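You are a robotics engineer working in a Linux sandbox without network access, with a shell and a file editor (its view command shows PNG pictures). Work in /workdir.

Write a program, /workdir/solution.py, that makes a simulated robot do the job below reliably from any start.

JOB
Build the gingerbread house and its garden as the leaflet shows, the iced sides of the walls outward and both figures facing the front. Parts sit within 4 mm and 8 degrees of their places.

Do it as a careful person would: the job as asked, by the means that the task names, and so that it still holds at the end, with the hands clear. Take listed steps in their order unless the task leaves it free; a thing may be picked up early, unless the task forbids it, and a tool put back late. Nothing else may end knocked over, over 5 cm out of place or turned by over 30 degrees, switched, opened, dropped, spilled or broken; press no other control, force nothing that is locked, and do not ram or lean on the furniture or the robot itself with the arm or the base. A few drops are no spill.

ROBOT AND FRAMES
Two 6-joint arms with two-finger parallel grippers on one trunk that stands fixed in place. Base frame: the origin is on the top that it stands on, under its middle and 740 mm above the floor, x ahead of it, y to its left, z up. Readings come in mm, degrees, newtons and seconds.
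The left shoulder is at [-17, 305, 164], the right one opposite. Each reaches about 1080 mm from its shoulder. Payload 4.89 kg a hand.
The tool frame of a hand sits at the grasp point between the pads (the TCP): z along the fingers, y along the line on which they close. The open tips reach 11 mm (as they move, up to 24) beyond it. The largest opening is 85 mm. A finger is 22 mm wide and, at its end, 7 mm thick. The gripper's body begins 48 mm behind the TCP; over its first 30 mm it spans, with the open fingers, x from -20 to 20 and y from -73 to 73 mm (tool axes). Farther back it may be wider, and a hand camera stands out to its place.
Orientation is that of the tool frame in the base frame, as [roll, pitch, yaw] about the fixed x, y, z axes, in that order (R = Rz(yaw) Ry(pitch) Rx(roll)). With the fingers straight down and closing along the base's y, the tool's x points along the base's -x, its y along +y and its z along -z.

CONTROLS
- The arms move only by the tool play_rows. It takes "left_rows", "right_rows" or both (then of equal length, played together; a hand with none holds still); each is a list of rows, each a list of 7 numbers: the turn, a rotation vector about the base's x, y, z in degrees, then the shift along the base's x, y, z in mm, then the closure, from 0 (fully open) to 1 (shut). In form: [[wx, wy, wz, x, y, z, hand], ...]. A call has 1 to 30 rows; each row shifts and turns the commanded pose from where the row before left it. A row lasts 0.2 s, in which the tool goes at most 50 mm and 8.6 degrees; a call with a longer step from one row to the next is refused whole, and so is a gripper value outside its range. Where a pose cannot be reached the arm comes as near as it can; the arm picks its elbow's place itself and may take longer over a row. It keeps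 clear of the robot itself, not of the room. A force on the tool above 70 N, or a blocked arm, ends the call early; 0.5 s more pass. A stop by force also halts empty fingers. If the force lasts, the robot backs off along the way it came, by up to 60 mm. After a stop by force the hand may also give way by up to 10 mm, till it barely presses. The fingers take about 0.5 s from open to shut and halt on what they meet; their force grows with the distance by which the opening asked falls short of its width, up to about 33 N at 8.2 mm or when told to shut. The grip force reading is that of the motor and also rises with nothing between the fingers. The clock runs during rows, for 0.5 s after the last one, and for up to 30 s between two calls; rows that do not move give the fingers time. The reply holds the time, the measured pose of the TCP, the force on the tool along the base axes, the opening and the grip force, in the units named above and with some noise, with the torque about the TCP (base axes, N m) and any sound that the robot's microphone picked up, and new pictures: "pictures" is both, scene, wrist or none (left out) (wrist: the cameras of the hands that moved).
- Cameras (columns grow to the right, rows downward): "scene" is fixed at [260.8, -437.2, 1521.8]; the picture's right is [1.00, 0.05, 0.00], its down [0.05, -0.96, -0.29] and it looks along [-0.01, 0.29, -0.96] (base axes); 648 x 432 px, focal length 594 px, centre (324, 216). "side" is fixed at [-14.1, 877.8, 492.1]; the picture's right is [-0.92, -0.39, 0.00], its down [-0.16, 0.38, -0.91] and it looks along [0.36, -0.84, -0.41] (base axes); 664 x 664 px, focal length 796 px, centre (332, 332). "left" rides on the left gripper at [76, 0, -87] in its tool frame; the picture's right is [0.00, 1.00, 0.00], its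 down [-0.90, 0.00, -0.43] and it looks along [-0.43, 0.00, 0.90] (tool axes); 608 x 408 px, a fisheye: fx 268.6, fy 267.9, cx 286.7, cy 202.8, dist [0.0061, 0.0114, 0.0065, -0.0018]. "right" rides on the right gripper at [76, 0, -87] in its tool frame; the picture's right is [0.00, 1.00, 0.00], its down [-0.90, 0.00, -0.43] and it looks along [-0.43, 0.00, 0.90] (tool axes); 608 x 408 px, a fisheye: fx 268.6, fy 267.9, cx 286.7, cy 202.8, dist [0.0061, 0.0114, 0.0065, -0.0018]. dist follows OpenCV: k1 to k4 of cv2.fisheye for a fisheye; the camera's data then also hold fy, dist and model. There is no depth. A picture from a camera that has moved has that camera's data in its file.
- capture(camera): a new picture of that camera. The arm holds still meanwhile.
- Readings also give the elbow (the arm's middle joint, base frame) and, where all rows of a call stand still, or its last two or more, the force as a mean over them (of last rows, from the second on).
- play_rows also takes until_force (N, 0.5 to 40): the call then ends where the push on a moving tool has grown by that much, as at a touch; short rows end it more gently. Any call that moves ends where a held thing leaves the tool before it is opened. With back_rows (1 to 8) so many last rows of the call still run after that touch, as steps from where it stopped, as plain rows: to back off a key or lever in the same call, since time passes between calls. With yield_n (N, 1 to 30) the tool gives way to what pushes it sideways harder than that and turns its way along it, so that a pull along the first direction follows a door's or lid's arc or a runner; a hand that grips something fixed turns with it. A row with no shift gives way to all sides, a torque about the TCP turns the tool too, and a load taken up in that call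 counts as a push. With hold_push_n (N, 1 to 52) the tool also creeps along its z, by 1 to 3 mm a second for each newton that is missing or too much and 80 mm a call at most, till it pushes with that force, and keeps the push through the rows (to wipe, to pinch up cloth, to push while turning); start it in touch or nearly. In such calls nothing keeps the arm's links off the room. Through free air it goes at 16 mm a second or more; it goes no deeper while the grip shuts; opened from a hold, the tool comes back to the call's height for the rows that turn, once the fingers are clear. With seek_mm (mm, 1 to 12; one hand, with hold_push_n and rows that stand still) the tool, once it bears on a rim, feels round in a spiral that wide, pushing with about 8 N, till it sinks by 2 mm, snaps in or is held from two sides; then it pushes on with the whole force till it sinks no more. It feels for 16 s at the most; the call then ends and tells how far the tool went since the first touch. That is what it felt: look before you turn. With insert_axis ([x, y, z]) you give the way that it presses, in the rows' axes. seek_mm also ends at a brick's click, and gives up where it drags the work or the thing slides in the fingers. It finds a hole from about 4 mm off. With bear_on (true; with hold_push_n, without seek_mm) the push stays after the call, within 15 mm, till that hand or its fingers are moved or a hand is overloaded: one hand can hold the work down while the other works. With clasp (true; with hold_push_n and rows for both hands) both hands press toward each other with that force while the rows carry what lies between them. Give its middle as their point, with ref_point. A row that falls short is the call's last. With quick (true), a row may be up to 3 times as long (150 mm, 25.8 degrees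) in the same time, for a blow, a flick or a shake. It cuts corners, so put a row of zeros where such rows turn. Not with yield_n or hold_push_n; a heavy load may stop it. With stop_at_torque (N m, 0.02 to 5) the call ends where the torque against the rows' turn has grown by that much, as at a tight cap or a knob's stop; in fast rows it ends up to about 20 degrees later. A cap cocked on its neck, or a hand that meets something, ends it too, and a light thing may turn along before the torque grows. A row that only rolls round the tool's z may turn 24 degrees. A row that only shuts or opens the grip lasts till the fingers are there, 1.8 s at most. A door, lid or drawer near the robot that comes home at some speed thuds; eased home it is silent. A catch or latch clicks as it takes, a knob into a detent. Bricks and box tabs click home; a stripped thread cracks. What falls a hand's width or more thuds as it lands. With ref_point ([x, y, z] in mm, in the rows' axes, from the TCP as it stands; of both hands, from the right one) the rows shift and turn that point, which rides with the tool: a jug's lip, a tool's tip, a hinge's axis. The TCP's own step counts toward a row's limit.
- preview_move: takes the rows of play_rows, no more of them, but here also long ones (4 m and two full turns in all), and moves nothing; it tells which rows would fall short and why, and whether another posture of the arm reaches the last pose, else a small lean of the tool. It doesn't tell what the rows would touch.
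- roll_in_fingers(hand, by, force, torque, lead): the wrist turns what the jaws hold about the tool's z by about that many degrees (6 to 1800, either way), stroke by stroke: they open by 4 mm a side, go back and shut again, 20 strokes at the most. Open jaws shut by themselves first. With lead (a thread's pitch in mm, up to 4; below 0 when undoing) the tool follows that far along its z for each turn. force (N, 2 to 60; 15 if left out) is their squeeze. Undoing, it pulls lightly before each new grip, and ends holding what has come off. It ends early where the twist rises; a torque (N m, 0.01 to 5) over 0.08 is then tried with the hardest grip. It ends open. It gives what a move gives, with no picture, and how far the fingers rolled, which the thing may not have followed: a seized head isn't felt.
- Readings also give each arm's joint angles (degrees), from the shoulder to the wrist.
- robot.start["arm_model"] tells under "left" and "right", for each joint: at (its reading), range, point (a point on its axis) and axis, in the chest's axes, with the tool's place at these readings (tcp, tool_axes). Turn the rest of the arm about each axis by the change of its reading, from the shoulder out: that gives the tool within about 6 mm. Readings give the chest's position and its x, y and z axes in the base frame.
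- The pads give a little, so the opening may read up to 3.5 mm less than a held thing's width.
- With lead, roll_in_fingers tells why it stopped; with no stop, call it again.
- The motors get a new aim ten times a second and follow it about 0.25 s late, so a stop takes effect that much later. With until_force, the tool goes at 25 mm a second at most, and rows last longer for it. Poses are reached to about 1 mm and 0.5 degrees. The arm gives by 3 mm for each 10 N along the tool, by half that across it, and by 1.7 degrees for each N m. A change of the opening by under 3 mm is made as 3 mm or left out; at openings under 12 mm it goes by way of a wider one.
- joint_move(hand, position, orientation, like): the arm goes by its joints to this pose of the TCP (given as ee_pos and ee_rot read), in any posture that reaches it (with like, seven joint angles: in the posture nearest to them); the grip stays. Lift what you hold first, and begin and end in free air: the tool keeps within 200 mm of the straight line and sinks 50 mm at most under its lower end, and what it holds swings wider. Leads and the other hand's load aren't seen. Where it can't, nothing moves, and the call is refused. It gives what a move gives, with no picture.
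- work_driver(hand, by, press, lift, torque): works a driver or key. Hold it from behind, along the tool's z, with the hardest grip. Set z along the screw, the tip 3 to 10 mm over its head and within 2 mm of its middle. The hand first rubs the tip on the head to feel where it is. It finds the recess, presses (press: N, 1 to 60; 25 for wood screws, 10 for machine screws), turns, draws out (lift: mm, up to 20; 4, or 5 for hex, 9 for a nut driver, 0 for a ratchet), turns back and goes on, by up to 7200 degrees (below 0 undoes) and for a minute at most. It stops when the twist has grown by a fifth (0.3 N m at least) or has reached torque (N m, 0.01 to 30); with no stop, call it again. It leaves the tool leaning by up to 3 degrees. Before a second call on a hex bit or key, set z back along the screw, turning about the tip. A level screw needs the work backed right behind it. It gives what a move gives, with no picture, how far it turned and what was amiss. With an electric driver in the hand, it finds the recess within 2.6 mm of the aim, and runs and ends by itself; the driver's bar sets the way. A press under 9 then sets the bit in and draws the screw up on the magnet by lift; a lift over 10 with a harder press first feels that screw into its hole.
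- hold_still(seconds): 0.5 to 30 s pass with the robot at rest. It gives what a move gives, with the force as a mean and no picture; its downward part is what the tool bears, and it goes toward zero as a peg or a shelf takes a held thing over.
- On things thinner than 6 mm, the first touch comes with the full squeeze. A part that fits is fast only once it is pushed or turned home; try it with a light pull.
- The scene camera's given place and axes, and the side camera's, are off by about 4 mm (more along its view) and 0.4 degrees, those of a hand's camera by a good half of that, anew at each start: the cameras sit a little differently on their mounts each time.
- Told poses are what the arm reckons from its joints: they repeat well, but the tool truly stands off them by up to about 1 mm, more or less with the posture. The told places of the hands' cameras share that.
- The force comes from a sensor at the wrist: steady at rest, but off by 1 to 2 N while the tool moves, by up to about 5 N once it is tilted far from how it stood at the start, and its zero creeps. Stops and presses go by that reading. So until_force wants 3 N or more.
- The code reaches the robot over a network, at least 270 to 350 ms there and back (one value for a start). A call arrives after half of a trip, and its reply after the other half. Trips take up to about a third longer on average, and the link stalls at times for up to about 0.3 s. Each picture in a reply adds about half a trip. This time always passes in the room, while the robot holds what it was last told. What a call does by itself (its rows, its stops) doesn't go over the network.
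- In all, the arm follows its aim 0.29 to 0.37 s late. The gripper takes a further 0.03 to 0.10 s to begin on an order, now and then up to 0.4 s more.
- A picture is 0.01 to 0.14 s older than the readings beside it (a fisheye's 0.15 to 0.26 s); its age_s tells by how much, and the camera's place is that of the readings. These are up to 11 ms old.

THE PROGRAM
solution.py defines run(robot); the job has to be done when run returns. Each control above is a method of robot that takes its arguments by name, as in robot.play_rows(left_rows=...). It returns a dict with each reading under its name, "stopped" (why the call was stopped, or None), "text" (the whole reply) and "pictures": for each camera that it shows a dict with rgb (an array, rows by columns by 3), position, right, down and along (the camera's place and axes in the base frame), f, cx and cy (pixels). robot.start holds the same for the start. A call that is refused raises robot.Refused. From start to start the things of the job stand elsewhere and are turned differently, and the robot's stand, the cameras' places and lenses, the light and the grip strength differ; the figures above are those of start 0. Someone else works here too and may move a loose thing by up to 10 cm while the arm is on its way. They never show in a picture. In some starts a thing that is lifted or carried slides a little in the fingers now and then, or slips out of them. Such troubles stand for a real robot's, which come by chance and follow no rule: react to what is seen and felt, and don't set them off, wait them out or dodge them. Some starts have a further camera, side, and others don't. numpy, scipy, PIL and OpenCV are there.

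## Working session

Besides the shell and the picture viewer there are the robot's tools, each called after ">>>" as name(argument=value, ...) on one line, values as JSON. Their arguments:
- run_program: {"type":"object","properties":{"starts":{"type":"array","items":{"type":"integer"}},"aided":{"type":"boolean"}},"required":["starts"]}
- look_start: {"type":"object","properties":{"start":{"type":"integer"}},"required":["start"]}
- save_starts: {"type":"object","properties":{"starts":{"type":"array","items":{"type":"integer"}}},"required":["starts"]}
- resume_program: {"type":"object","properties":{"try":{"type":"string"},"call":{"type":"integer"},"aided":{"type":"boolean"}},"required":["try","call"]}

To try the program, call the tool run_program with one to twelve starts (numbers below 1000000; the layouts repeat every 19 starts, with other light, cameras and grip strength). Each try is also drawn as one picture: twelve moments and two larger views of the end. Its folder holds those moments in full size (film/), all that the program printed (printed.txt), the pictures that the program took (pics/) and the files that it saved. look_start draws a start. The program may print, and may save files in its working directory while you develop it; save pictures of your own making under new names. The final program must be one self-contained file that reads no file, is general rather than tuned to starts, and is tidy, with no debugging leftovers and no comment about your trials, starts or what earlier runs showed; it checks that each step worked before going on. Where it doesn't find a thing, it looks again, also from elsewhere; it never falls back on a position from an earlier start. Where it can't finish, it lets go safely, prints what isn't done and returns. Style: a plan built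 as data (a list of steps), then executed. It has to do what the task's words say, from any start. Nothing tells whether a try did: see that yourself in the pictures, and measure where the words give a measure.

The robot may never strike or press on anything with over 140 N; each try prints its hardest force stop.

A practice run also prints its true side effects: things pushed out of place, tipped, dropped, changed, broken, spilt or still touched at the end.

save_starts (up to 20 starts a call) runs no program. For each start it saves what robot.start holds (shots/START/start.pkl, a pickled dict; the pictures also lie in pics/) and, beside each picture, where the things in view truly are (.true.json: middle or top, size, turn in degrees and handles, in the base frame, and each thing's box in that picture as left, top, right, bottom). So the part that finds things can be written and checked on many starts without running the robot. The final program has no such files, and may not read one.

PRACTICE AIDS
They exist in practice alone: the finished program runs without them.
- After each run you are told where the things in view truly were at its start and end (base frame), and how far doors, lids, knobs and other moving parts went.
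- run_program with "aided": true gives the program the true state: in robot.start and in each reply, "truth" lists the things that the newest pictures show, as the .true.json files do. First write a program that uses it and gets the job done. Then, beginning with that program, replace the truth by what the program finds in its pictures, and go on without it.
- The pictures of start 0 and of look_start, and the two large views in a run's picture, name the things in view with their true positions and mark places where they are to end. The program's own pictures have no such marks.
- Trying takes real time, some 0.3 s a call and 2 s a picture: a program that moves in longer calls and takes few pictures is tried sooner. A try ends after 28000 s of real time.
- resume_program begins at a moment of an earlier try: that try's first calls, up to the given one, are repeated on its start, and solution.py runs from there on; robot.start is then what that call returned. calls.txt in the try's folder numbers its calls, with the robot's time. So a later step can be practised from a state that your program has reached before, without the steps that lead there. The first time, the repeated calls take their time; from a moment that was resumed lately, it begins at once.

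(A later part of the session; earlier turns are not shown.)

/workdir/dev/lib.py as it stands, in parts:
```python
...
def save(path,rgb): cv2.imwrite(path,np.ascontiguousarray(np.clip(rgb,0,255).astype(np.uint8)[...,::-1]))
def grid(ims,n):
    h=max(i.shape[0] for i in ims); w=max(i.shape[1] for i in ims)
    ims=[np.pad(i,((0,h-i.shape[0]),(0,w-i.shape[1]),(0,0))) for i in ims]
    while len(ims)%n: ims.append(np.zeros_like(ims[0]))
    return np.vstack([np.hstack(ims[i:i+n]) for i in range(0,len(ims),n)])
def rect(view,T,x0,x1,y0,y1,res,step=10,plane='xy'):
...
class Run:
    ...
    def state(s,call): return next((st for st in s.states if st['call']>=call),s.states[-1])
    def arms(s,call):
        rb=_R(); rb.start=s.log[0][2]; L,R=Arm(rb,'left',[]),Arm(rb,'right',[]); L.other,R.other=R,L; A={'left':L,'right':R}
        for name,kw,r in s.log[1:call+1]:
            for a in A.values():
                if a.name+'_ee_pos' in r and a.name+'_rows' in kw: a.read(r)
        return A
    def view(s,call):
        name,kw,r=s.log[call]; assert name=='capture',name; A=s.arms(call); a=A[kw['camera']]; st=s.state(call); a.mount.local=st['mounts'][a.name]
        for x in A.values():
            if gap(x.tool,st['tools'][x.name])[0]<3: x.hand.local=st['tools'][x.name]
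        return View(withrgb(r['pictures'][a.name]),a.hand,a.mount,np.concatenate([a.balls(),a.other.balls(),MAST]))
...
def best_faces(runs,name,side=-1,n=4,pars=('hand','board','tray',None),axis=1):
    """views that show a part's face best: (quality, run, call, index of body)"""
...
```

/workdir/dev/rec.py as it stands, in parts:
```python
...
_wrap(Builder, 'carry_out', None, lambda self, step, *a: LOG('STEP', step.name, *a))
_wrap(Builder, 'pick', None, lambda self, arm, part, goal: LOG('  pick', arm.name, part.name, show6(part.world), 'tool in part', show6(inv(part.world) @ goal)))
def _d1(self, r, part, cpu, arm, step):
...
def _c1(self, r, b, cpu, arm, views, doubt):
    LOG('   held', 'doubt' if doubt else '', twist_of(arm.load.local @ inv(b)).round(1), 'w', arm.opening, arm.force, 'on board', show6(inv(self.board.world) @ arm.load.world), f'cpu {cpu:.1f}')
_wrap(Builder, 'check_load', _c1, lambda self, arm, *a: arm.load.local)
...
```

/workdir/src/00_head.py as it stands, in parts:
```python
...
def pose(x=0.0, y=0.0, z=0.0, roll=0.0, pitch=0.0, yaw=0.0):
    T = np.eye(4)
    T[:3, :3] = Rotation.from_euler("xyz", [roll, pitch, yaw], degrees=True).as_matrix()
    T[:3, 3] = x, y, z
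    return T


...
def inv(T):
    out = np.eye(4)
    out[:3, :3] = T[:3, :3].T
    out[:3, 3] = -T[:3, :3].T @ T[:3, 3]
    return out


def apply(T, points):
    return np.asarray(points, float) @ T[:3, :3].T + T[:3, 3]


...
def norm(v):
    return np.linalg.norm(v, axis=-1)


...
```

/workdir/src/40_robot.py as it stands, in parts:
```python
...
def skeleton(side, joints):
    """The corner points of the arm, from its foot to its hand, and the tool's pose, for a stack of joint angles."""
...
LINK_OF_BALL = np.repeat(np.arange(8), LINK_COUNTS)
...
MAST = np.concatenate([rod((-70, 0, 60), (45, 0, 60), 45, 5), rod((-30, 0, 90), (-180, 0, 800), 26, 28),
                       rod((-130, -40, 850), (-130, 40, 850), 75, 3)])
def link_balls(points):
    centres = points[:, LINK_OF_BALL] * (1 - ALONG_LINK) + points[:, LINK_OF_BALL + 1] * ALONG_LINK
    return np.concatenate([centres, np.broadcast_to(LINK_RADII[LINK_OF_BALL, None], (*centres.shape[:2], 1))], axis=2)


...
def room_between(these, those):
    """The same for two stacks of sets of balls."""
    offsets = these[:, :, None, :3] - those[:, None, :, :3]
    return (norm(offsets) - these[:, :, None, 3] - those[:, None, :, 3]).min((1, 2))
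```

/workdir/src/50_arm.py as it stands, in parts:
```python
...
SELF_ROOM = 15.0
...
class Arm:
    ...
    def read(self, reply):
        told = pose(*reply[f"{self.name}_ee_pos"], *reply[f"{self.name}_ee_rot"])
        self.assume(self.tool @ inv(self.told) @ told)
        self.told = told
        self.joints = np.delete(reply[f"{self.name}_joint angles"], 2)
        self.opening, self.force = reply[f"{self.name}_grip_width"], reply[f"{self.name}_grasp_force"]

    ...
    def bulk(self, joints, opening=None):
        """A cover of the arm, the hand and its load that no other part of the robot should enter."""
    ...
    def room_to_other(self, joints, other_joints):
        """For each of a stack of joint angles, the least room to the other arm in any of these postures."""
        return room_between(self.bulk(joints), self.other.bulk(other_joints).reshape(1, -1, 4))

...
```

```bash
cd /workdir && tail -qn1 runs/012*/log.txt; for s in 3 11 12 17; do echo == $s; grep -E "placed|SETBACK|survey|stopped|heard|sound" runs/012_start$s/log.txt | cut -c1-150 | sed 's/  */ /g'; done
```

```text
[771 p256 t2185] wall 1869 cpu 586 {'play_rows': (515, 954), 'capture': (256, 257)}
[266 p100 t695] wall 644 cpu 141 {'play_rows': (166, 334), 'capture': (100, 101)}
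[531 p203 t1318] wall 1134 cpu 219 {'play_rows': (328, 649), 'capture': (203, 196)}
[656 p191 t2078] wall 1666 cpu 577 {'play_rows': (465, 833), 'capture': (191, 180)}
== 3
[18 p4 t42] survey lost [] cpu 59
[63 p20 t186] placed back gable off by [-0.5 -0.2 -0.4 0. 0.4 -0.4]
[89 p30 t247] placed front gable off by [-0.6 -0.6 -1.2 0. -0.1 -0.4]
[119 p44 t319] placed left wall off by [-1.7 -0.1 -0.1 -0.2 0.1 -1.5]
[156 p58 t406] placed right wall off by [-0.2 0.7 0. 0.1 -0.1 -0.5]
[185 p70 t480] placed left roof panel off by [-0.7 0.5 -0.1 0. -0.4 -0.7]
[204 p72 t526] SETBACK the fingers did not get hold of the roof panel
[221 p76 t569] survey lost ['wall'] cpu 13
[238 p80 t622] survey lost ['wall'] cpu 13
[256 p84 t687] survey lost ['wall'] cpu 13
[274 p86 t738] SETBACK the fingers did not get hold of the roof panel
[291 p90 t782] survey lost ['wall'] cpu 13
[310 p94 t845] survey lost ['wall'] cpu 12
[328 p98 t904] survey lost ['wall'] cpu 13
[356 p110 t984] placed right roof panel off by [ 0.1 -0.3 0.1 -0. 0.7 -0.5]
[381 p120 t1045] placed candy stick off by [ 0.5 0.1 1. 0. -0.1 -0.8]
[404 p130 t1093] placed left forked tree half off by [-0.4 -0.2 -0.5 0. 0.1 -0.6]
[423 p133 t1138] SETBACK the left arm did not arrive (it fell short)
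[431 p135 t1161] survey lost ['wall'] cpu 8
[445 p138 t1209] survey lost ['wall', 'wall'] cpu 21
[449 p139 t1239] survey lost ['candy stick'] cpu 2
[465 p147 t1276] placed forked tree half aside off by [ 0.4 -0.1 -0.6 0.1 -0.2 0.1]
[465 p147 t1276] SETBACK there is no way to bring a candy stick to its place
[481 p151 t1327] survey lost ['wall', 'wall', 'candy stick'] cpu 26
[498 p155 t1392] survey lost ['wall', 'gable', 'wall', 'candy stick'] cpu 32
[502 p156 t1432] SETBACK the right arm cannot make way
[518 p160 t1472] survey lost ['wall', 'wall', 'candy stick'] cpu 27
[534 p164 t1539] survey lost ['gable', 'wall', 'wall', 'candy stick'] cpu 35
[551 p168 t1610] survey lost ['wall', 'candy stick'] cpu 17
[551 p168 t1610] SETBACK there is no way to bring a candy stick to its place
[567 p172 t1678] survey lost ['wall', 'wall'] cpu 30
[586 p176 t1759] survey lost ['wall'] cpu 15
[598 p179 t1801] survey lost ['wall'] cpu 12
[598 p179 t1801] SETBACK there is no way to bring a candy stick to its place
[614 p183 t1867] survey lost ['wall', 'wall'] cpu 28
[634 p187 t1950] survey lost ['gable', 'wall', 'wall'] cpu 33
[654 p191 t2039] survey lost ['wall', 'wall'] cpu 26
[654 p191 t2039] SETBACK there is no way to bring a candy stick to its place
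== 11
[18 p4 t42] survey lost [] cpu 59
[58 p20 t176] placed back gable off by [ 0.2 -0.9 -0.4 -0.5 0.1 -0.1]
[85 p30 t233] placed front gable off by [-0. -0.4 -1.1 -0.1 -0.1 -0.1]
[117 p44 t303] placed left wall off by [ 0.5 -0.2 -0.3 -0. 0. 0.1]
[141 p54 t365] stopped: stopped in row 7 (right hand): the force on the tool changed by as much as was asked; the commanded pose now lies on the ro
[147 p58 t372] placed right wall off by [ 0.1 -0.1 -0.1 0.1 0. -0. ]
[162 p61 t421] SETBACK the left arm did not arrive (it fell short)
[167 p62 t436] survey lost ['leaflet'] cpu 3
[181 p65 t478] survey lost [] cpu 2
[183 p65 t488] stopped: stopped in row 19 (right hand): the held thing left the tool; the commanded pose is now the measured one [-2.7, 0.8, -0.6]
[183 p65 t488] heard: thud
[183 p65 t488] SETBACK the roof panel has slipped out of the fingers
[199 p69 t525] survey lost [] cpu 7
[210 p71 t562] stopped: stopped in row 9 (left hand): the held thing left the tool; the commanded pose is now the measured one [-0.6, 1.2, -0.2]
[210 p71 t562] SETBACK the roof panel has slipped out of the fingers
[226 p75 t606] survey lost [] cpu 9
[256 p87 t686] SETBACK the roof panel does not go into its place
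[265 p89 t709] survey lost ['wall'] cpu 8
[278 p92 t751] survey lost [] cpu 2
[284 p94 t778] stopped: stopped in row 9 (left hand): the held thing left the tool; the commanded pose is now the measured one [0.3, -1.3, -0.7]
[284 p94 t778] SETBACK the roof panel has slipped out of the fingers
[300 p98 t816] survey lost [] cpu 8
[327 p110 t881] placed left roof panel off by [ 0.4 -0.6 -0.4 -0.1 -0.1 -0.1]
[355 p122 t950] placed right roof panel off by [ 0.6 -0.2 0.8 -0. 0. 0.1]
[379 p132 t1001] placed candy stick off by [-0.2 0.5 0.5 0. -0.2 -0.1]
[407 p142 t1065] placed left forked tree half off by [-0.2 0. -0.9 0. 0. 0.3]
[426 p148 t1115] stopped: stopped in row 8 (right hand): the force on the tool changed by as much as was asked; the commanded pose now lies on the 
[432 p152 t1123] placed right forked tree half off by [ 0.1 -0.2 -0.4 -0.1 0.4 0.5]
[456 p162 t1182] placed left pointed tree half off by [-0.3 0.2 -0.2 0.1 0.5 0.3]
[481 p172 t1240] placed right pointed tree half off by [ 0.5 0.2 0.1 0.1 -0.1 -0.7]
[499 p178 t1287] stopped: stopped in row 8 (left hand): the force on the tool changed by as much as was asked; the commanded pose now lies on the r
[505 p182 t1294] placed gingerbread man off by [0.4 0.3 0.3 0.2 0.1 0.4]
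[527 p188 t1348] stopped: stopped in row 8 (right hand): the force on the tool changed by as much as was asked; the commanded pose now lies on the 
[533 p192 t1356] placed snowman off by [ 0.6 -0.1 -0. -0. -0.3 -0.2]
[560 p203 t1423] placed orange lollipop off by [-0.6 4.6 -0.2 -5. -2.6 0. ]
[585 p212 t1492] stopped: stopped in row 4 (left hand): the held thing left the tool; the commanded pose is now the measured one [2.1, -1.6, -5.2]
[585 p212 t1492] SETBACK the purple lollipop has slipped out of the fingers
[601 p216 t1533] survey lost ['wall'] cpu 27
[605 p217 t1568] SETBACK the right arm cannot make way
[621 p221 t1610] survey lost ['wall'] cpu 15
[637 p225 t1660] survey lost [] cpu 4
[637 p225 t1660] SETBACK there is no way to bring a purple lollipop to its place
[653 p229 t1728] survey lost ['wall'] cpu 16
[671 p233 t1790] survey lost ['wall'] cpu 15
[685 p236 t1839] survey lost ['wall'] cpu 12
[685 p236 t1839] SETBACK there is no way to bring a purple lollipop to its place
[701 p240 t1908] survey lost ['wall'] cpu 15
[717 p244 t1956] survey lost [] cpu 3
[717 p244 t1956] SETBACK there is no way to bring a purple lollipop to its place
[733 p248 t2027] survey lost ['wall'] cpu 14
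[750 p252 t2076] survey lost ['wall'] cpu 14
[769 p256 t2144] survey lost [] cpu 3
[769 p256 t2144] SETBACK there is no way to bring a purple lollipop to its place
== 12
[18 p4 t42] survey lost [] cpu 60
[51 p14 t168] SETBACK the board is not where it was
[55 p15 t180] survey lost [] cpu 2
[69 p23 t208] placed back gable off by [ 0.3 0.8 -0.7 0.5 -0.1 0.5]
[96 p33 t268] placed front gable off by [-0.4 -1.4 -0.6 -0.7 0.1 -0.2]
[127 p47 t340] placed left wall off by [-0.7 0.1 -0.5 0.2 0.1 -0.9]
[162 p61 t425] placed right wall off by [ 0.9 0.1 -0.4 0.2 -0.2 0.1]
[189 p73 t487] placed left roof panel off by [-0.7 0.1 0.3 0.2 -0. -0.1]
[216 p85 t554] placed right roof panel off by [-0. -1.1 -0. -0.1 0.1 0.1]
[231 p89 t600] SETBACK the candy stick does not sit in the fingers as it did
[235 p90 t611] survey lost [] cpu 1
[240 p92 t626] SETBACK the candy stick does not sit in the fingers as it did
[244 p93 t637] survey lost [] cpu 1
[244 p93 t637] SETBACK there is no place to put the candy stick down
[248 p94 t644] survey lost [] cpu 1
[253 p96 t658] SETBACK the candy stick does not sit in the fingers as it did
[257 p97 t670] survey lost [] cpu 1
[262 p99 t684] SETBACK the candy stick does not sit in the fingers as it did
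[266 p100 t695] survey lost [] cpu 1
[266 p100 t695] SETBACK there is no place to put the candy stick down
[266 p100 t695] SETBACK there is no place to put the candy stick down
== 17
[18 p4 t42] survey lost [] cpu 60
[59 p20 t178] placed back gable off by [ 0. -0.8 -0.2 -0.6 0.2 0.1]
[83 p30 t236] placed front gable off by [-0.4 -0.3 -0.7 -0.2 -0. 0.2]
[113 p44 t307] placed left wall off by [ 0.1 -0.4 -0.3 0.1 0. -0.6]
[150 p58 t388] placed right wall off by [ 0.4 0.1 0. 0. 0. -0. ]
[178 p70 t456] placed left roof panel off by [ 0.4 -0.1 -0.1 0.3 0.4 -0.4]
[209 p82 t541] placed right roof panel off by [ 0.1 0.4 0.5 0.2 -0.4 -0.4]
[232 p92 t588] placed candy stick off by [ 0.1 -0.1 1.1 0. 0.1 -0.4]
[261 p102 t647] placed left forked tree half off by [-0.1 -0. -0.6 0. -0.2 0.2]
[288 p112 t705] placed right forked tree half off by [ 0.9 -0. -0.8 0.2 -0.2 0.1]
[305 p118 t752] stopped: stopped in row 20 (left hand): the force on the tool changed by as much as was asked; the commanded pose now lies on the r
[311 p122 t759] placed left pointed tree half off by [-0.2 0.3 -0.2 -0.1 0.7 1. ]
[337 p132 t824] placed right pointed tree half off by [-0.2 -0.3 -0.4 0.1 0.4 0.2]
[356 p138 t875] stopped: stopped in row 8 (left hand): the force on the tool changed by as much as was asked; the commanded pose now lies on the ro
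[360 p140 t882] stopped: stopped in row 8 (left hand): the force on the tool changed by as much as was asked; the commanded pose now lies on the ro
[364 p142 t889] stopped: stopped in row 7 (left hand): the force on the tool changed by as much as was asked; the commanded pose now lies on the ro
[367 p144 t894] SETBACK the gingerbread man does not go into its place
[376 p146 t919] survey lost [] cpu 2
[385 p150 t942] stopped: stopped in row 8 (left hand): the force on the tool changed by as much as was asked; the commanded pose now lies on the ro
[389 p152 t950] stopped: stopped in row 9 (left hand): the force on the tool changed by as much as was asked; the commanded pose now lies on the ro
[393 p154 t957] stopped: stopped in row 6 (left hand): the force on the tool changed by as much as was asked; the commanded pose now lies on the ro
[396 p156 t962] SETBACK the gingerbread man does not go into its place
[405 p158 t986] survey lost ['wall'] cpu 8
[418 p161 t1029] survey lost [] cpu 2
[432 p169 t1057] placed gingerbread man aside off by [ 1.3 -0.3 -0.2 0.3 0.3 0.3]
[450 p173 t1105] SETBACK the gingerbread man does not sit in the fingers as it did
[458 p175 t1128] survey lost [] cpu 2
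[463 p177 t1143] SETBACK the gingerbread man does not sit in the fingers as it did
[471 p179 t1167] survey lost [] cpu 2
[476 p181 t1182] SETBACK the gingerbread man does not sit in the fingers as it did
[484 p183 t1206] survey lost [] cpu 2
[498 p191 t1231] placed gingerbread man aside off by [-0.4 0.2 -0.1 0.3 0.1 -0.2]
[513 p195 t1272] SETBACK the gingerbread man does not sit in the fingers as it did
[528 p203 t1302] placed gingerbread man aside off by [ 0.4 -0.2 -0.2 0.1 0.2 0.1]
```

```bash
cd /workdir && grep -E "held|grip.*-> (1[3-9]|2|6|7|8|9)|pick|SETBACK|stopped" runs/012_start11/log.txt | grep -vE "grip (13.0|16.0|19.0) " | cut -c1-150 | sed 's/  */ /g; s/ cpu.*//; s/tool in part//; s/on board/@/' | awk '/doubt|pick|SETB|stopp|grip/ || 1' | sed -n '1,200p' | grep -vE "held \[ ?-?[01]\.[0-9]? +-?0\.[0-9]? +-?0\.[0-9]? " | head -120
```

```text
[32 p10 t112] pick left gable [388.3 297.5 8.3 0. -0.1 -88.5]  [ 0. 0. 102. 180. 0. 180.]
[40 p12 t135] grip 6.4 -> 6.8 3.4
[48 p14 t161] held doubt [ 0.4 0.4 -0.4 0.5 -0.2 0.7] w 6.8 3.7 @ [ -0.2 84.8 50.9 -0.2 -0.1 179.5]
[58 p20 t176] pick right gable [ 380.8 -194.1 8.2 0. 0.1 -89.2]  [ 0. -0. 102. 180. 0. -0.]
[67 p22 t199] grip 6.4 -> 6.8 2.9
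[69 p22 t202] grip 6.4 -> 6.8 3.9
[75 p24 t218] held doubt [ 1.1 0.2 0.2 -0.4 -0.7 -0. ] w 6.8 3.6 @ [ 0.1 -13.2 49.9 -0.5 0.7 0.1]
[85 p30 t233] pick left wall [343. 273.7 8.3 0. -0.1 -88.5]  [ -0. 0. 60. -180. 0. -180.]
[94 p32 t256] grip 6.4 -> 6.8 4.2
[101 p34 t276] held doubt [-0.3 0.4 -0.7 0.3 0.5 -0.2] w 6.8 3.8 @ [-28.9 35.7 137.6 -0.5 0.4 -64.4]
[117 p44 t303] pick right wall [ 334.2 -172. 8.2 0. 0.1 -89.3]  [ 0. 0. 60. 180. 0. -0.]
[125 p46 t324] grip 6.4 -> 6.0 22.4
[131 p48 t344] held doubt [-0.2 -0.4 -0.3 -0.2 0.6 -0.8] w 6.0 22.3 @ [ 28.9 35.8 136.7 -0.1 -0.5 115.7]
[141 p54 t365] stopped: stopped in row 7 (right hand): the force on the tool changed by as much as was asked; the commanded pose now lies on the ro
[143 p56 t365] held doubt [-0.6 0.2 0.5 0.2 1.3 -0.3] w 6.0 21.9 @ [46.8 36.2 12.4 0.1 -0.9 90.3]
[147 p58 t372] pick right roof panel [ 226.7 -191.4 7.6 0.5 0.3 -89.4]  [ 0. 0. 33.5 180. 0. 90. ]
[155 p60 t391] grip 13.9 -> 16.1 4.8
[162 p61 t421] SETBACK the left arm did not arrive (it fell short)
[183 p65 t488] stopped: stopped in row 19 (right hand): the held thing left the tool; the commanded pose is now the measured one [-2.7, 0.8, -0.6]
[183 p65 t488] SETBACK the roof panel has slipped out of the fingers
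[199 p69 t525] pick left roof panel [ 172.2 -40.3 15. 17.4 4.2 -104.8]  [ -0. 0. 33.5 -180. 0. -135. ]
[208 p71 t556] grip 13.9 -> 15.6 5.0
[210 p71 t562] stopped: stopped in row 9 (left hand): the held thing left the tool; the commanded pose is now the measured one [-0.6, 1.2, -0.2]
[210 p71 t562] SETBACK the roof panel has slipped out of the fingers
[226 p75 t606] pick left roof panel [210.6 -17. 22.4 -0. -0.1 32.3]  [ 0. -0. 33.5 180. 0. -30. ]
[235 p77 t638] grip 13.9 -> 16.1 3.9
[241 p79 t660] held doubt [ 6. 0.3 1.1 0.1 -16.1 0.5] w 16.1 4.7 @ [-37.6 32.3 124.9 -32.8 10.8 81.4]
[256 p87 t686] SETBACK the roof panel does not go into its place
[283 p94 t770] held doubt [-0.2 0.1 0.3 -0. -0.1 0. ] w 16.1 4.6 @ [-35.6 35.8 124.3 40. 0.2 -89.8]
[284 p94 t778] stopped: stopped in row 9 (left hand): the held thing left the tool; the commanded pose is now the measured one [0.3, -1.3, -0.7]
[284 p94 t778] SETBACK the roof panel has slipped out of the fingers
[300 p98 t816] pick left roof panel [ 337.5 186.1 14.7 21.3 -0.7 -178.8]  [ 0. 0. 33.5 -180. 0. -135. ]
[308 p100 t843] grip 13.9 -> 15.6 4.6
[314 p102 t857] held doubt [ 0.2 0.1 0.3 -0.4 -0.2 0. ] w 15.6 4.6 @ [-36.9 35.6 125. -39.3 0.2 89.6]
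[327 p110 t881] pick right roof panel [234.9 289.5 7.7 -0.6 0.1 91.4]  [ 0. -0. 33.5 180. 0. 60. ]
[337 p112 t911] grip 13.9 -> 16.1 5.9
[342 p114 t925] held doubt [-0.2 0.1 0.2 -0.1 0.2 -0.1] w 16.1 6.2 @ [ 36.2 35.8 125.2 -39.8 0.1 -89.6]
[355 p122 t950] pick right candy stick [ 290.7 -200.5 13.8 -0. -0.1 90.6]  [ -0. 0. 21. 180. 0. 180.]
[363 p124 t968] grip 8.0 -> 9.1 16.0
[369 p126 t985] held doubt [ 0.7 0.5 0.3 0. -1.2 -0.2] w 9.1 15.9 @ [ -0.6 36.5 155.8 -0.1 -1.5 -90. ]
[379 p132 t1001] pick left forked tree half [340.9 357.7 8.1 0. -0.2 -88.5]  [ 0. 0. 62. -180. 0. -180.]
[387 p134 t1023] grip 6.4 -> 6.8 1.8
[389 p134 t1026] grip 6.4 -> 6.8 2.4
[391 p134 t1029] grip 6.35 -> 6.8 3.3
[397 p136 t1049] held doubt [ 0.4 -0.2 -1.3 -0.3 0.4 0.5] w 6.8 3.5 @ [-108.3 50.7 50.7 0.5 0.1 89.7]
[407 p142 t1065] pick right forked tree half [ 335.4 -255.8 7.7 0. 0.1 -89.3]  [ 0. 0. 62. -180. 0. -180.]
[415 p144 t1083] grip 6.4 -> 6.8 3.7
[422 p146 t1106] held doubt [ 0.2 0.3 -0.7 -0. 0.9 0.2] w 6.8 3.7 @ [108.4 54.9 50.1 0.5 0.9 -90.6]
[426 p148 t1115] stopped: stopped in row 8 (right hand): the force on the tool changed by as much as was asked; the commanded pose now lies on the 
[428 p150 t1115] held doubt [-0.7 0.2 0.8 0.2 0.1 0. ] w 6.8 4.0 @ [107.7 51.6 11.7 -0.3 0.1 -89.9]
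[432 p152 t1123] pick left pointed tree half [385.4 409.1 8. 0. -0.1 -88.5]  [ 0. 0. 87. -180. 0. -180.]
[440 p154 t1144] grip 6.4 -> 6.8 3.9
[446 p156 t1163] held doubt [-0.6 0.6 -0.7 0.3 1.1 0.1] w 6.8 3.9 @ [-109. 51.7 100.5 -0.5 1.2 -0.3]
[456 p162 t1182] pick right pointed tree half [ 382.3 -305.6 7.7 0. 0.1 -89.3]  [ 0. 0. 87. -180. 0. -180.]
[464 p164 t1200] grip 6.4 -> 6.8 3.9
[471 p166 t1221] held doubt [-0.2 1. -0.2 0.4 1.1 0.2] w 6.8 3.7 @ [109.9 51.7 99.1 -0. 1. 179.9]
[481 p172 t1240] pick left gingerbread man [339. 419.9 7.9 0. -0.1 -88.4]  [ -3.1 0. 73.7 180. 12. 180. ]
[490 p174 t1263] grip 6.4 -> 6.8 3.9
[495 p176 t1277] held doubt [-0.9 -0.2 -1.9 -0.2 1.3 -0.2] w 6.8 3.9 @ [-35.5 -58.8 50.8 0.1 1.4 -0.1]
[499 p178 t1287] stopped: stopped in row 8 (left hand): the force on the tool changed by as much as was asked; the commanded pose now lies on the r
[501 p180 t1287] held doubt [-0.4 0.1 0.4 0.1 0.3 -0.1] w 6.8 4.2 @ [-33.6 -57.7 12.4 0.1 0.3 -0. ]
[505 p182 t1294] pick right snowman [ 336.2 -318.3 7.6 0. 0.1 -89.3]  [ 3.1 -0. 68.7 180. -12. 180. ]
[513 p184 t1314] grip 6.4 -> 7.3 0.0
[515 p184 t1318] grip 6.4 -> 6.8 1.6
[517 p184 t1321] grip 6.35 -> 6.8 3.8
[523 p186 t1338] held doubt [-1.5 0.6 -1.3 0.3 3.2 0.1] w 6.8 3.3 @ [ 37.3 -57. 50.3 0. 3. 0.1]
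[527 p188 t1348] stopped: stopped in row 8 (right hand): the force on the tool changed by as much as was asked; the commanded pose now lies on the 
[529 p190 t1348] held doubt [ 1.4 0.2 -0. 0.1 -0.9 0.2] w 6.8 3.1 @ [ 39.4 -58.8 13.3 -0.5 -0.7 -0. ]
[533 p192 t1356] pick left orange lollipop [286.2 411.1 53.5 -3. 0.6 108. ]  [ -0.2 -0.9 18. 178.9 2.8 -123. ]
[541 p194 t1380] grip 18.5 -> 20.0 3.5
[550 p197 t1407] held doubt [-0.3 0.6 1.7 0.6 0. -0. ] w 20.0 3.4 @ [-107.9 -33.3 99.7 -0.3 -0.4 -29.9]
[560 p203 t1423] pick left purple lollipop [ 208.1 -320.6 16.1 92.5 2.6 57.8]  [ 0.4 18.4 1.2 114.9 -53.9 -28.8]
[569 p205 t1448] grip 18.5 -> 20.8 4.8
[577 p208 t1472] held doubt [-2.2 0.5 0.4 -0. 11.3 5.1] w 20.8 4.8 @ [108.9 -34.6 104.2 -11.1 -4.8 -40.1]
[580 p210 t1479] held doubt [ 2.7 0.3 0.3 0.3 -11.5 -4.8] w 20.8 4.6 @ [107. -34.1 78.3 10.7 5.1 -49. ]
[580 p210 t1479] held [ 2.7 0.3 0.3 0.3 -11.5 -4.8] w 20.8 4.6 @ [107. -34.1 78.3 10.7 5.1 -49. ]
[585 p212 t1492] stopped: stopped in row 4 (left hand): the held thing left the tool; the commanded pose is now the measured one [2.1, -1.6, -5.2]
[585 p212 t1492] SETBACK the purple lollipop has slipped out of the fingers
[605 p217 t1568] SETBACK the right arm cannot make way
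[637 p225 t1660] SETBACK there is no way to bring a purple lollipop to its place
[685 p236 t1839] SETBACK there is no way to bring a purple lollipop to its place
[717 p244 t1956] SETBACK there is no way to bring a purple lollipop to its place
[769 p256 t2144] SETBACK there is no way to bring a purple lollipop to its place
```

```bash
cd /workdir && export OMP_NUM_THREADS=1; cat > dev/c.py <<'EOF'
exec(open('/workdir/dev/lib.py').read())
R=Run(sys.argv[1])
def heldtruth(i,h):
    r=R.log[i][2]; A=R.arms(i)[h]
    t=min(r.get('truth',[]),key=lambda t:norm(np.array(t.get('centre',t.get('middle')))-A.told[:3,3]),default=None)
    if t: return t['name'][-12:],apply(inv(A.told),t.get('centre',t.get('middle'))).round(1),{k:t[k] for k in('yaw','tilt') if k in t}
for a,b in zip(sys.argv[3::2],sys.argv[4::2]):
    h=sys.argv[2]
    for i in range(int(a),int(b)+1):
        name,kw,r=R.log[i]
        if name=='capture': print(i,'cap',kw['camera'],r['pictures'][kw['camera']]['file'][-14:],heldtruth(i,h)); continue
        if h+'_rows' in kw:
            rows=np.array(kw[h+'_rows']); print(i,len(rows),'t',r['time'],np.round(r[h+'_ee_pos']),np.round(r[h+'_ee_rot']),'w',r[h+'_grip_width'],r[h+'_grasp_force'],'F',r[h+'_ft_force'],'vmax',norm(rows[:,3:6]).max().round(),norm(rows[:,:3]).max().round(),(r['stopped'] or '')[11:60])
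    print()
EOF
python3 dev/c.py 012_start11 right 155 184; python3 dev/c.py 012_start11 left 207 210 235 256 279 284; python3 - <<'EOF'
import pickle
L=pickle.load(open('/workdir/runs/012_start11/rec.pkl','rb')); print(L[162][2]['truth'][:2] if 'truth' in L[162][2] else L[161][2]['truth'][:2]); print(L[162][2]['text'][:600])
EOF
```

```text
155 3 t 390.9 [ 226. -192.   41.] [180.   0.   1.] w 16.1 4.8 F [0.0, 0.4, -0.1] vmax 0.0 0.0 
156 8 t 393.4 [ 226. -192.   76.] [180.   0.   1.] w 16.1 5.0 F [-0.1, 1.0, -0.7] vmax 9.0 0.0 
158 30 t 405.9 [337.   7. 221.] [-152.    2.  164.] w 16.1 4.6 F [-1.2, -0.1, -0.5] vmax 29.0 7.0 
159 15 t 409.9 [333. 106. 150.] [-180.   40.   88.] w 16.1 5.3 F [-2.4, 1.1, 0.4] vmax 25.0 7.0 
160 cap right /189_right.png ('d roof panel', array([ 0.6,  0.2, 21.6]), {'yaw': -2.0, 'tilt': 40})
166 cap left s/196_left.png ('d roof panel', array([ 0.6,  0.2, 21.6]), {'yaw': -2.0, 'tilt': 39})
168 27 t 444.6 [   9. -167.  560.] [-180.   -0. -110.] w 15.6 3.3 F [0.7, 0.9, -0.9] vmax 30.0 7.0 
171 cap left s/202_left.png ('d roof panel', array([-0.1,  0.3, 25.5]), {'yaw': 159.0, 'tilt': 1})
176 cap left s/207_left.png ('d roof panel', array([-0.1,  0.3, 25.5]), {'yaw': 159.0, 'tilt': 1})
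180 cap left s/212_left.png ('d roof panel', array([-0.1,  0.3, 25.5]), {'yaw': 159.0, 'tilt': 1})
183 30 t 488.0 [251. -12. 256.] [-141.   13.  137.] w 14.0 0.0 F [-2.7, 0.8, -0.6] vmax 29.0 7.0 row 19 (right hand): the held thing left the tool

207 11 t 554.7 [162. -40.  48.] [165.   9. 118.] w 33.3 0.1 F [-0.5, 1.1, 0.5] vmax 4.0 0.0 
208 3 t 556.4 [162. -40.  48.] [165.   9. 118.] w 15.6 5.0 F [-0.5, 1.0, 0.1] vmax 0.0 0.0 
209 8 t 558.9 [162. -40.  83.] [165.   9. 118.] w 15.6 5.9 F [-0.3, 1.4, -0.7] vmax 9.0 0.0 
210 29 t 562.0 [230.  31. 198.] [165.  -2.  75.] w 13.3 0.0 F [-0.6, 1.2, -0.2] vmax 23.0 7.0 row 9 (left hand): the held thing left the tool; 

235 3 t 637.9 [211. -17.  58.] [180.  -1.   2.] w 16.1 3.9 F [0.3, 0.3, 0.9] vmax 0.0 0.0 
236 8 t 640.4 [210. -17.  92.] [-180.   -0.    2.] w 16.1 4.7 F [0.1, 0.0, -1.2] vmax 9.0 0.0 
237 30 t 647.5 [278.  54. 229.] [-160.   -7.  175.] w 16.1 4.2 F [-0.1, -1.0, -1.1] vmax 35.0 7.0 
238 26 t 653.5 [333. 108. 152.] [144. -19. -26.] w 16.1 4.7 F [-1.3, -1.8, -1.4] vmax 41.0 7.0 
239 cap left s/276_left.png ('d roof panel', array([-1.1,  0.4, 23.2]), {'yaw': -11.0, 'tilt': 34})
241 cap right /279_right.png ('d roof panel', array([-1.1,  0.4, 23.2]), {'yaw': -11.0, 'tilt': 34})
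242 15 t 669.1 [329. 110. 127.] [139. -32. -15.] w 16.1 4.7 F [-1.3, -1.6, -2.4] vmax 4.0 2.0 
243 cap left s/281_left.png ('d roof panel', array([-1. ,  0. , 23.4]), {'yaw': -2.0, 'tilt': 40})
244 cap right /282_right.png ('d roof panel', array([-1. ,  0. , 23.4]), {'yaw': -2.0, 'tilt': 40})
245 6 t 673.3 [328. 108. 124.] [140. -31. -15.] w 16.1 4.4 F [-1.3, -1.3, -2.3] vmax 3.0 0.0 
246 cap left s/284_left.png ('d roof panel', array([-0.4,  0.5, 23.5]), {'yaw': -3.0, 'tilt': 39})
247 cap right /285_right.png ('d roof panel', array([-0.4,  0.5, 23.5]), {'yaw': -3.0, 'tilt': 39})
248 2 t 676.6 [328. 108. 124.] [140. -31. -15.] w 16.1 4.1 F [-1.2, -1.0, -2.1] vmax 1.0 0.0 
249 6 t 678.1 [328. 108. 124.] [140. -31. -15.] w 16.1 4.1 F [-1.2, -1.0, -2.1] vmax 3.0 0.0 
250 cap left s/288_left.png ('d roof panel', array([-0.4,  0.5, 23.5]), {'yaw': -3.0, 'tilt': 39})
251 cap right /289_right.png ('d roof panel', array([-0.4,  0.5, 23.5]), {'yaw': -3.0, 'tilt': 39})
252 2 t 681.4 [328. 108. 124.] [140. -31. -15.] w 16.1 4.4 F [-1.2, -1.1, -2.1] vmax 2.0 0.0 
253 6 t 682.9 [328. 108. 124.] [140. -31. -15.] w 16.1 4.1 F [-1.3, -1.1, -2.1] vmax 3.0 0.0 
254 cap left s/292_left.png ('d roof panel', array([-0.4,  0.5, 23.5]), {'yaw': -3.0, 'tilt': 39})
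255 cap right /293_right.png ('d roof panel', array([-0.4,  0.5, 23.5]), {'yaw': -3.0, 'tilt': 39})
256 2 t 686.3 [328. 108. 124.] [140. -31. -15.] w 16.1 4.6 F [-1.3, -1.0, -2.3] vmax 2.0 0.0 

280 20 t 763.2 [338. 104. 152.] [-146.    5.  145.] w 16.1 4.6 F [0.4, -1.6, -1.7] vmax 39.0 4.0 
281 cap left s/321_left.png ('d roof panel', array([-0.4, -0.3, 23.4]), {'yaw': 178.0, 'tilt': 40})
283 cap right /323_right.png ('d roof panel', array([-0.4, -0.3, 23.4]), {'yaw': 178.0, 'tilt': 40})
284 9 t 778.3 [338. 105. 131.] [-146.    5.  145.] w 14.0 0.5 F [0.3, -1.3, -0.7] vmax 4.0 0.0 row 9 (left hand): the held thing left the tool; 

[{'name': 'iced house board', 'centre': [294.0, 51.0, 13.0], 'size': [290.0, 220.0, 26.0], 'yaw': -92.0, 'tilt': 0, 'foot_top_z': [0.0, 26.0]}, {'name': 'gingerbread gable', 'centre': [379.0, 47.0, 64.0], 'size': [133.0, 7.0, 104.0], 'yaw': 88.0, 'tilt': 0, 'foot_top_z': [12.0, 116.0]}]
time: 420.9
left_ee_pos: [24.3, 103.3, 80.7]
left_ee_rot: [157.3, -9.5, 9.4]
left_ft_force: [-1.1, -0.2, -0.3]
left_wrist_torque: [0.03, -0.11, 0.04]
left_grip_width: 16.4
left_grasp_force: 0.0
left_joint angles: [77.8, -17.4, 0.0, 159.2, 165.1, 97.6, -96.3]
left_elbow: [26.0, 542.9, 570.1]
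left hand out of reach, approached as far as the arm can: row 8 (row 8: the arm would meet the robot's body; short by 9.0 mm and 1.0 degrees)
right_ee_pos: [333.2, 106.4, 150.0]
right_ee_rot: [-179.9, 39.9, 88.2]
right_ft_force: [-2.1, 0.9, 0.3]
right_wrist_torque: [-0.04, -0.28, 0.18]
right_grip_width: 16.
```

```bash
cd /workdir && export OMP_NUM_THREADS=1; python3 dev/c.py 012_start11 left 229 234 257 279 | cut -c1-170; sed -n '/^\[226 /,/^\[256 /p' runs/012_start11/log.txt | grep -E "fit|held" | cut -c1-200 | sed 's/  */ /g'; python3 dev/c.py 007_start11 left 84 125 | cut -c1-170
```

```text
229 3 t 626.8 [211. -17. 146.] [180.   0.   2.] w 33.3 0.1 F [1.4, 0.1, -0.2] vmax 0.0 0.0 
230 cap left s/267_left.png ('d roof panel', array([ -0.7,   0.2, 111.2]), {'yaw': 32.0, 'tilt': 0})
231 7 t 629.9 [211. -17.  92.] [180.  -0.   3.] w 33.3 0.1 F [0.3, 0.4, 0.4] vmax 19.0 0.0 
232 cap left s/269_left.png ('d roof panel', array([-0.9, -0.4, 57.5]), {'yaw': 32.0, 'tilt': 0})
233 6 t 633.2 [211. -17.  93.] [180.  -0.   3.] w 33.3 0.0 F [0.3, 0.5, 0.2] vmax 0.0 0.0 
234 10 t 636.2 [211. -17.  58.] [180.  -1.   2.] w 33.3 0.0 F [0.5, 0.2, 0.5] vmax 4.0 0.0 

257 13 t 689.8 [328. 108. 169.] [140. -31. -15.] w 16.1 4.7 F [-1.8, -1.2, -2.8] vmax 4.0 0.0 
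260 cap right /299_right.png ('d roof panel', array([-0.4,  0.3, 23.2]), {'yaw': -3.0, 'tilt': 39})
264 cap right /303_right.png ('d roof panel', array([-0.4,  0.3, 23.2]), {'yaw': -3.0, 'tilt': 39})
268 cap right /307_right.png ('d roof panel', array([-0.4,  0.3, 23.2]), {'yaw': -3.0, 'tilt': 39})
272 cap right /311_right.png ('d roof panel', array([-0.4,  0.3, 23.2]), {'yaw': -3.0, 'tilt': 39})
274 28 t 741.0 [329. 599. 399.] [ 180.   -0. -180.] w 16.1 4.7 F [1.4, -0.5, -0.4] vmax 28.0 7.0 
277 cap right /317_right.png ('d roof panel', array([-0.7, -0.6, 23.8]), {'yaw': -149.0, 'tilt': 16})

[230 p76 t627] fit 1 board 0.90/944 [-0.2 0.2 -0. 0. -0. 0. ]; roof panel 0.97/968 [ 0.4 -0.3 1.2 -0.3 -0. 0.1] cpu 0.4
[232 p77 t630] fit 2 board 0.90/1829 [ 0. -0.2 -0. 0. -0. 0. ]; roof panel 0.94/2072 [-0.2 0.1 0.1 -0.1 -0. 0. ] cpu 0.8
[241 p79 t660] fit 2 board 0.90/1588 [ 0.1 0.1 -0. 0. 0. -0.1]; roof panel 0.81/1511 [-0.1 0. 0.2 -0.1 -0.1 -0.1]; wall 0.45/10 ; gable 0.72/257 cpu 0.9
[241 p79 t660] held doubt [ 6. 0.3 1.1 0.1 -16.1 0.5] w 16.1 4.7 on board [-37.6 32.3 124.9 -32.8 10.8 81.4] cpu 5.3
[244 p81 t669] fit 2 board 0.89/1350 [-0. -0.2 -0. 0. 0. 0. ]; roof panel 0.83/1588 [-0.1 -0. -0.1 -0.1 -0. -0.1]; gable 0.83/82 ; wall 0.28/5 ; gable 0.71/229 ; wall 0.72/57 cpu 1.1
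[244 p81 t669] held [-0.1 -0. 0. -0.1 0.1 0. ] w 16.1 4.7 on board [-36.1 36.7 103. -40.3 -0. 89.9] cpu 1.1
[247 p83 t673] fit 2 board 0.89/1369 [ 0.1 -0.1 0. 0. 0. 0. ]; roof panel 0.83/1590 [-0. -0. 0.1 0. -0. -0. ]; gable 0.79/85 ; wall 0.28/5 ; gable 0.73/225 ; wall 0.71/57 cpu 1.1
[247 p83 t673] held [-0. 0.1 -0.1 0. -0. 0. ] w 16.1 4.4 on board [-34.8 35.5 100.3 -39.5 0.1 89.9] cpu 1.1
[251 p85 t678] fit 2 board 0.89/1367 [ 0. -0. 0. 0. 0. 0.]; roof panel 0.83/1590 [-0. -0. 0. 0. -0. -0.]; gable 0.82/85 ; wall 0.30/5 ; gable 0.73/226 ; wall 0.72/57 cpu 1.1
[251 p85 t678] held [ 0. 0. -0. 0. -0. 0.] w 16.1 4.1 on board [-34.9 35.5 100.2 -39.5 0.1 89.9] cpu 1.1
[255 p87 t683] fit 2 board 0.89/1368 [ 0. -0. 0. 0. 0. 0.]; roof panel 0.83/1590 [-0. 0. 0. 0. -0. -0.]; gable 0.82/85 ; wall 0.30/5 ; gable 0.72/226 ; wall 0.73/57 cpu 1.1
[255 p87 t683] held [-0. 0. -0. 0. -0. 0.] w 16.1 4.1 on board [-34.9 35.5 100.2 -39.5 0.1 89.9] cpu 1.1
84 3 t 246.8 [342. 274.  68.] [180.  -0. -88.] w 5.2 28.4 F [0.7, 0.0, 0.6] vmax 0.0 0.0 
85 8 t 249.3 [343. 274. 113.] [180.  -0. -88.] w 5.2 27.9 F [0.4, 0.3, -0.6] vmax 12.0 0.0 
87 17 t 259.4 [332.  96. 191.] [-180.   -0.  178.] w 5.2 28.6 F [0.2, -0.2, -0.4] vmax 17.0 7.0 
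88 6 t 261.5 [332.  96. 161.] [-180.   -0.  178.] w 5.2 29.5 F [0.7, -0.1, 0.1] vmax 10.0 0.0 
89 cap left s/112_left.png ('erbread wall', array([ 0.6, -0.7, 32.1]), {'yaw': 178.0, 'tilt': 0})
91 cap right /114_right.png ('erbread wall', array([ 0.7,  0.3, 32.1]), {'yaw': 178.0, 'tilt': 1})
92 6 t 271.6 [333.  95. 146.] [179.   0. 178.] w 5.2 28.0 F [0.1, 0.2, -0.4] vmax 5.0 0.0 
93 cap left s/116_left.png ('erbread wall', array([ 0.9, -0.7, 31.8]), {'yaw': 178.0, 'tilt': 1})
94 cap right /117_right.png ('erbread wall', array([ 0.9, -0.7, 31.8]), {'yaw': 178.0, 'tilt': 1})
95 6 t 275.4 [332.  95. 145.] [179.   0. 178.] w 5.2 29.1 F [0.4, 0.2, -0.1] vmax 0.0 0.0 
96 30 t 282.4 [333.  95.  72.] [179.  -0. 178.] w 5.2 28.2 F [1.1, -0.4, 1.3] vmax 2.0 0.0 row 30 (left hand): the force on the tool changed
97 cap left s/121_left.png ('erbread wall', array([ 0.7, -0.6, 32.1]), {'yaw': 178.0, 'tilt': 1})
98 cap right /122_right.png ('erbread wall', array([ 0.7, -0.6, 32.1]), {'yaw': 178.0, 'tilt': 1})
99 3 t 285.8 [333.  95.  72.] [179.  -1. 178.] w 16.1 0.1 F [0.7, 0.2, 0.8] vmax 0.0 0.0 
100 8 t 288.3 [334.  94. 117.] [179.  -1. 178.] w 16.1 0.0 F [0.5, -0.1, -1.0] vmax 12.0 0.0 
101 cap left s/125_left.png ('erbread wall', array([ 0.8,  0.1, 77. ]), {'yaw': 178.0, 'tilt': 0})
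102 cap right /126_right.png ('erbread wall', array([ 0.8,  0.1, 77. ]), {'yaw': 178.0, 'tilt': 0})
104 cap right /129_right.png ('erbread wall', array([ 0.8,  0.1, 77. ]), {'yaw': 178.0, 'tilt': 0})
106 cap right /131_right.png ('erbread wall', array([ 0.8,  0.1, 77. ]), {'yaw': 178.0, 'tilt': 0})
111 20 t 312.9 [330. 599. 400.] [-180.    0.  180.] w 16.1 0.0 F [1.0, 0.0, -0.1] vmax 42.0 0.0 
114 cap right /140_right.png ('gerbread man', array([  -7.6, -177.7,  361.2]), {'yaw': -89.0, 'tilt': 0})
115 21 t 324.9 [381. 130.  79.] [-131.  -37. -154.] w 84.8 0.1 F [-0.8, -2.3, -2.8] vmax 40.0 6.0 
116 cap left s/142_left.png ('erbread wall', array([23.9, 44. , 50.8]), {'yaw': 178.0, 'tilt': 0})
118 cap right /144_right.png ('erbread wall', array([23.9, 44. , 50.8]), {'yaw': 178.0, 'tilt': 0})
119 cap left s/145_left.png ('erbread wall', array([23.9, 44. , 50.8]), {'yaw': 178.0, 'tilt': 0})
122 cap right /149_right.png ('erbread wall', array([23.9, 44. , 50.8]), {'yaw': 178.0, 'tilt': 0})
123 cap left s/150_left.png ('erbread wall', array([23.9, 44. , 50.8]), {'yaw': 178.0, 'tilt': 0})
```

```bash
cd /workdir && export OMP_NUM_THREADS=1; cat > dev/short.py <<'EOF'
exec(open('/workdir/dev/lib.py').read())
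for d in sorted(glob.glob('/workdir/runs/'+sys.argv[1])):
    R=Run(d.split('/')[-1])
    for i,(name,kw,r) in enumerate(R.log):
        for l in r.get('text','').splitlines():
            if 'reach' in l and name=='play_rows':
                h=l.split()[0]; A=R.arms(i); arm=A[h]; q=arm.joints[None]
                points,tools=skeleton(arm.side,q); links=link_balls(points); bulk=arm.bulk(q); hands=bulk[:,np.count_nonzero(LINK_OF_BALL):]; wrist=np.concatenate([links[:,LINK_OF_BALL>6],hands],1)
                print(d[-7:],i,h,l[l.index('(row'):][:110],q[0].round(),arm.told[:3,3].round(),'mast',room_between(bulk,MAST[None]).round(),'w-base',(room_between(wrist,links[:,LINK_OF_BALL<3])-SELF_ROOM).round(),'h-fore',(room_between(hands,links[:,LINK_OF_BALL==4])-SELF_ROOM).round(),'other',arm.room_to_other(q,arm.other.joints).round())
EOF
python3 dev/short.py '012*'; python3 - <<'EOF'
import pickle
L=pickle.load(open('/workdir/runs/012_start11/rec.pkl','rb')); print(L[245][2]['text'])
EOF
```

```text
start11 162 left (row 8: the arm would meet the robot's body; short by 9.0 mm and 1.0 degrees) [ 78. -17. 159. 165.  98. -96.] [ 24. 103.  81.] mast [29.] w-base [112.] h-fore [66.] other [138.]
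start11 249 left (row 3: the arm would meet the robot's body; short by 3.0 mm and 0.0 degrees) [  0. -12. 159. 166.  44. 162.] [328. 108. 124.] mast [169.] w-base [112.] h-fore [151.] other [71.]
start11 253 left (row 3: the arm would meet the robot's body; short by 3.0 mm and 0.0 degrees) [  0. -12. 159. 166.  44. 162.] [328. 108. 124.] mast [169.] w-base [112.] h-fore [151.] other [71.]
_start3 264 left (row 8: the arm would meet the robot's body; short by 3.0 mm and 0.0 degrees) [-16. -36. 159. 120. 102. 104.] [245. 384.  53.] mast [111.] w-base [17.] h-fore [77.] other [215.]
_start3 422 left (row 26: the arm would meet the robot's body; short by 5.0 mm and 2.0 degrees) [  39.  -30.  159.  190.   96. -106.] [264. 112. 259.] mast [189.] w-base [110.] h-fore [76.] other [25.]
_start3 423 left (row 1: the arm would meet the robot's body; short by 27.0 mm and 4.0 degrees) [  39.  -29.  159.  191.   96. -105.] [263. 112. 257.] mast [188.] w-base [108.] h-fore [75.] other [24.]
time: 673.3
left_ee_pos: [327.5, 108.3, 124.3]
left_ee_rot: [139.9, -31.3, -15.2]
left_ft_force: [-1.3, -1.3, -2.3]
left_wrist_torque: [-0.02, -0.17, 0.14]
left_grip_width: 16.1
left_grasp_force: 4.4
left_joint angles: [0.5, -12.4, 0.0, 159.4, 165.7, 43.6, 161.7]
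left_elbow: [-31.0, 413.9, 578.9]
right_ee_pos: [324.8, -8.5, 185.2]
right_ee_rot: [148.0, -0.9, 121.2]
right_ft_force: [1.7, 2.2, 2.5]
right_wrist_torque: [-0.44, 0.34, -0.01]
right_grip_width: 23.1
right_grasp_force: 0.0
right_joint angles: [44.6, -4.9, 0.0, 134.3, 160.8, 96.3, 101.8]
right_elbow: [29.0, -440.1, 586.9]
left joints allow a turn about the tool's z of: [330.0, 0.0]
chest position: [-0.0, -0.0, 164.0]
chest axes: [[1.0, 0.0, 0.0], [0.0, 1.0, 0.0], [0.0, 0.0, 1.0]]
```

```bash
cd /workdir && export OMP_NUM_THREADS=1; cat > dev/d4.py <<'EOF'
exec(open('/workdir/dev/lib.py').read())
runs=[Run(n) for n in('012_start11','012_start17','012_start12','012_start3')]
ims=[]
for name,side,n in (('gingerbread man',-1,3),('gingerbread man',1,1),('snowman',-1,2)):
    for q,R,c,k in best_faces(runs,name,side,n):
        v=R.view(c); T=R.state(c)['bodies'][k][1]; print(name,R.dir[-7:],c,round(q,2),R.state(c)['bodies'][k][2])
        ims.append(rect(v,T@pose(y=3.5*side),-30,30,-6,74,0.15,10,'xz'))
save('/workdir/tmp/a.png',grid(ims,3))
EOF
python3 dev/d4.py
```

```text
gingerbread man start17 450 0.22 hand
gingerbread man start17 476 0.21 hand
gingerbread man start17 463 0.21 hand
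gingerbread man start17 422 0.26 hand
snowman start11 575 0.13 board
snowman start12 165 0.08 tray
```

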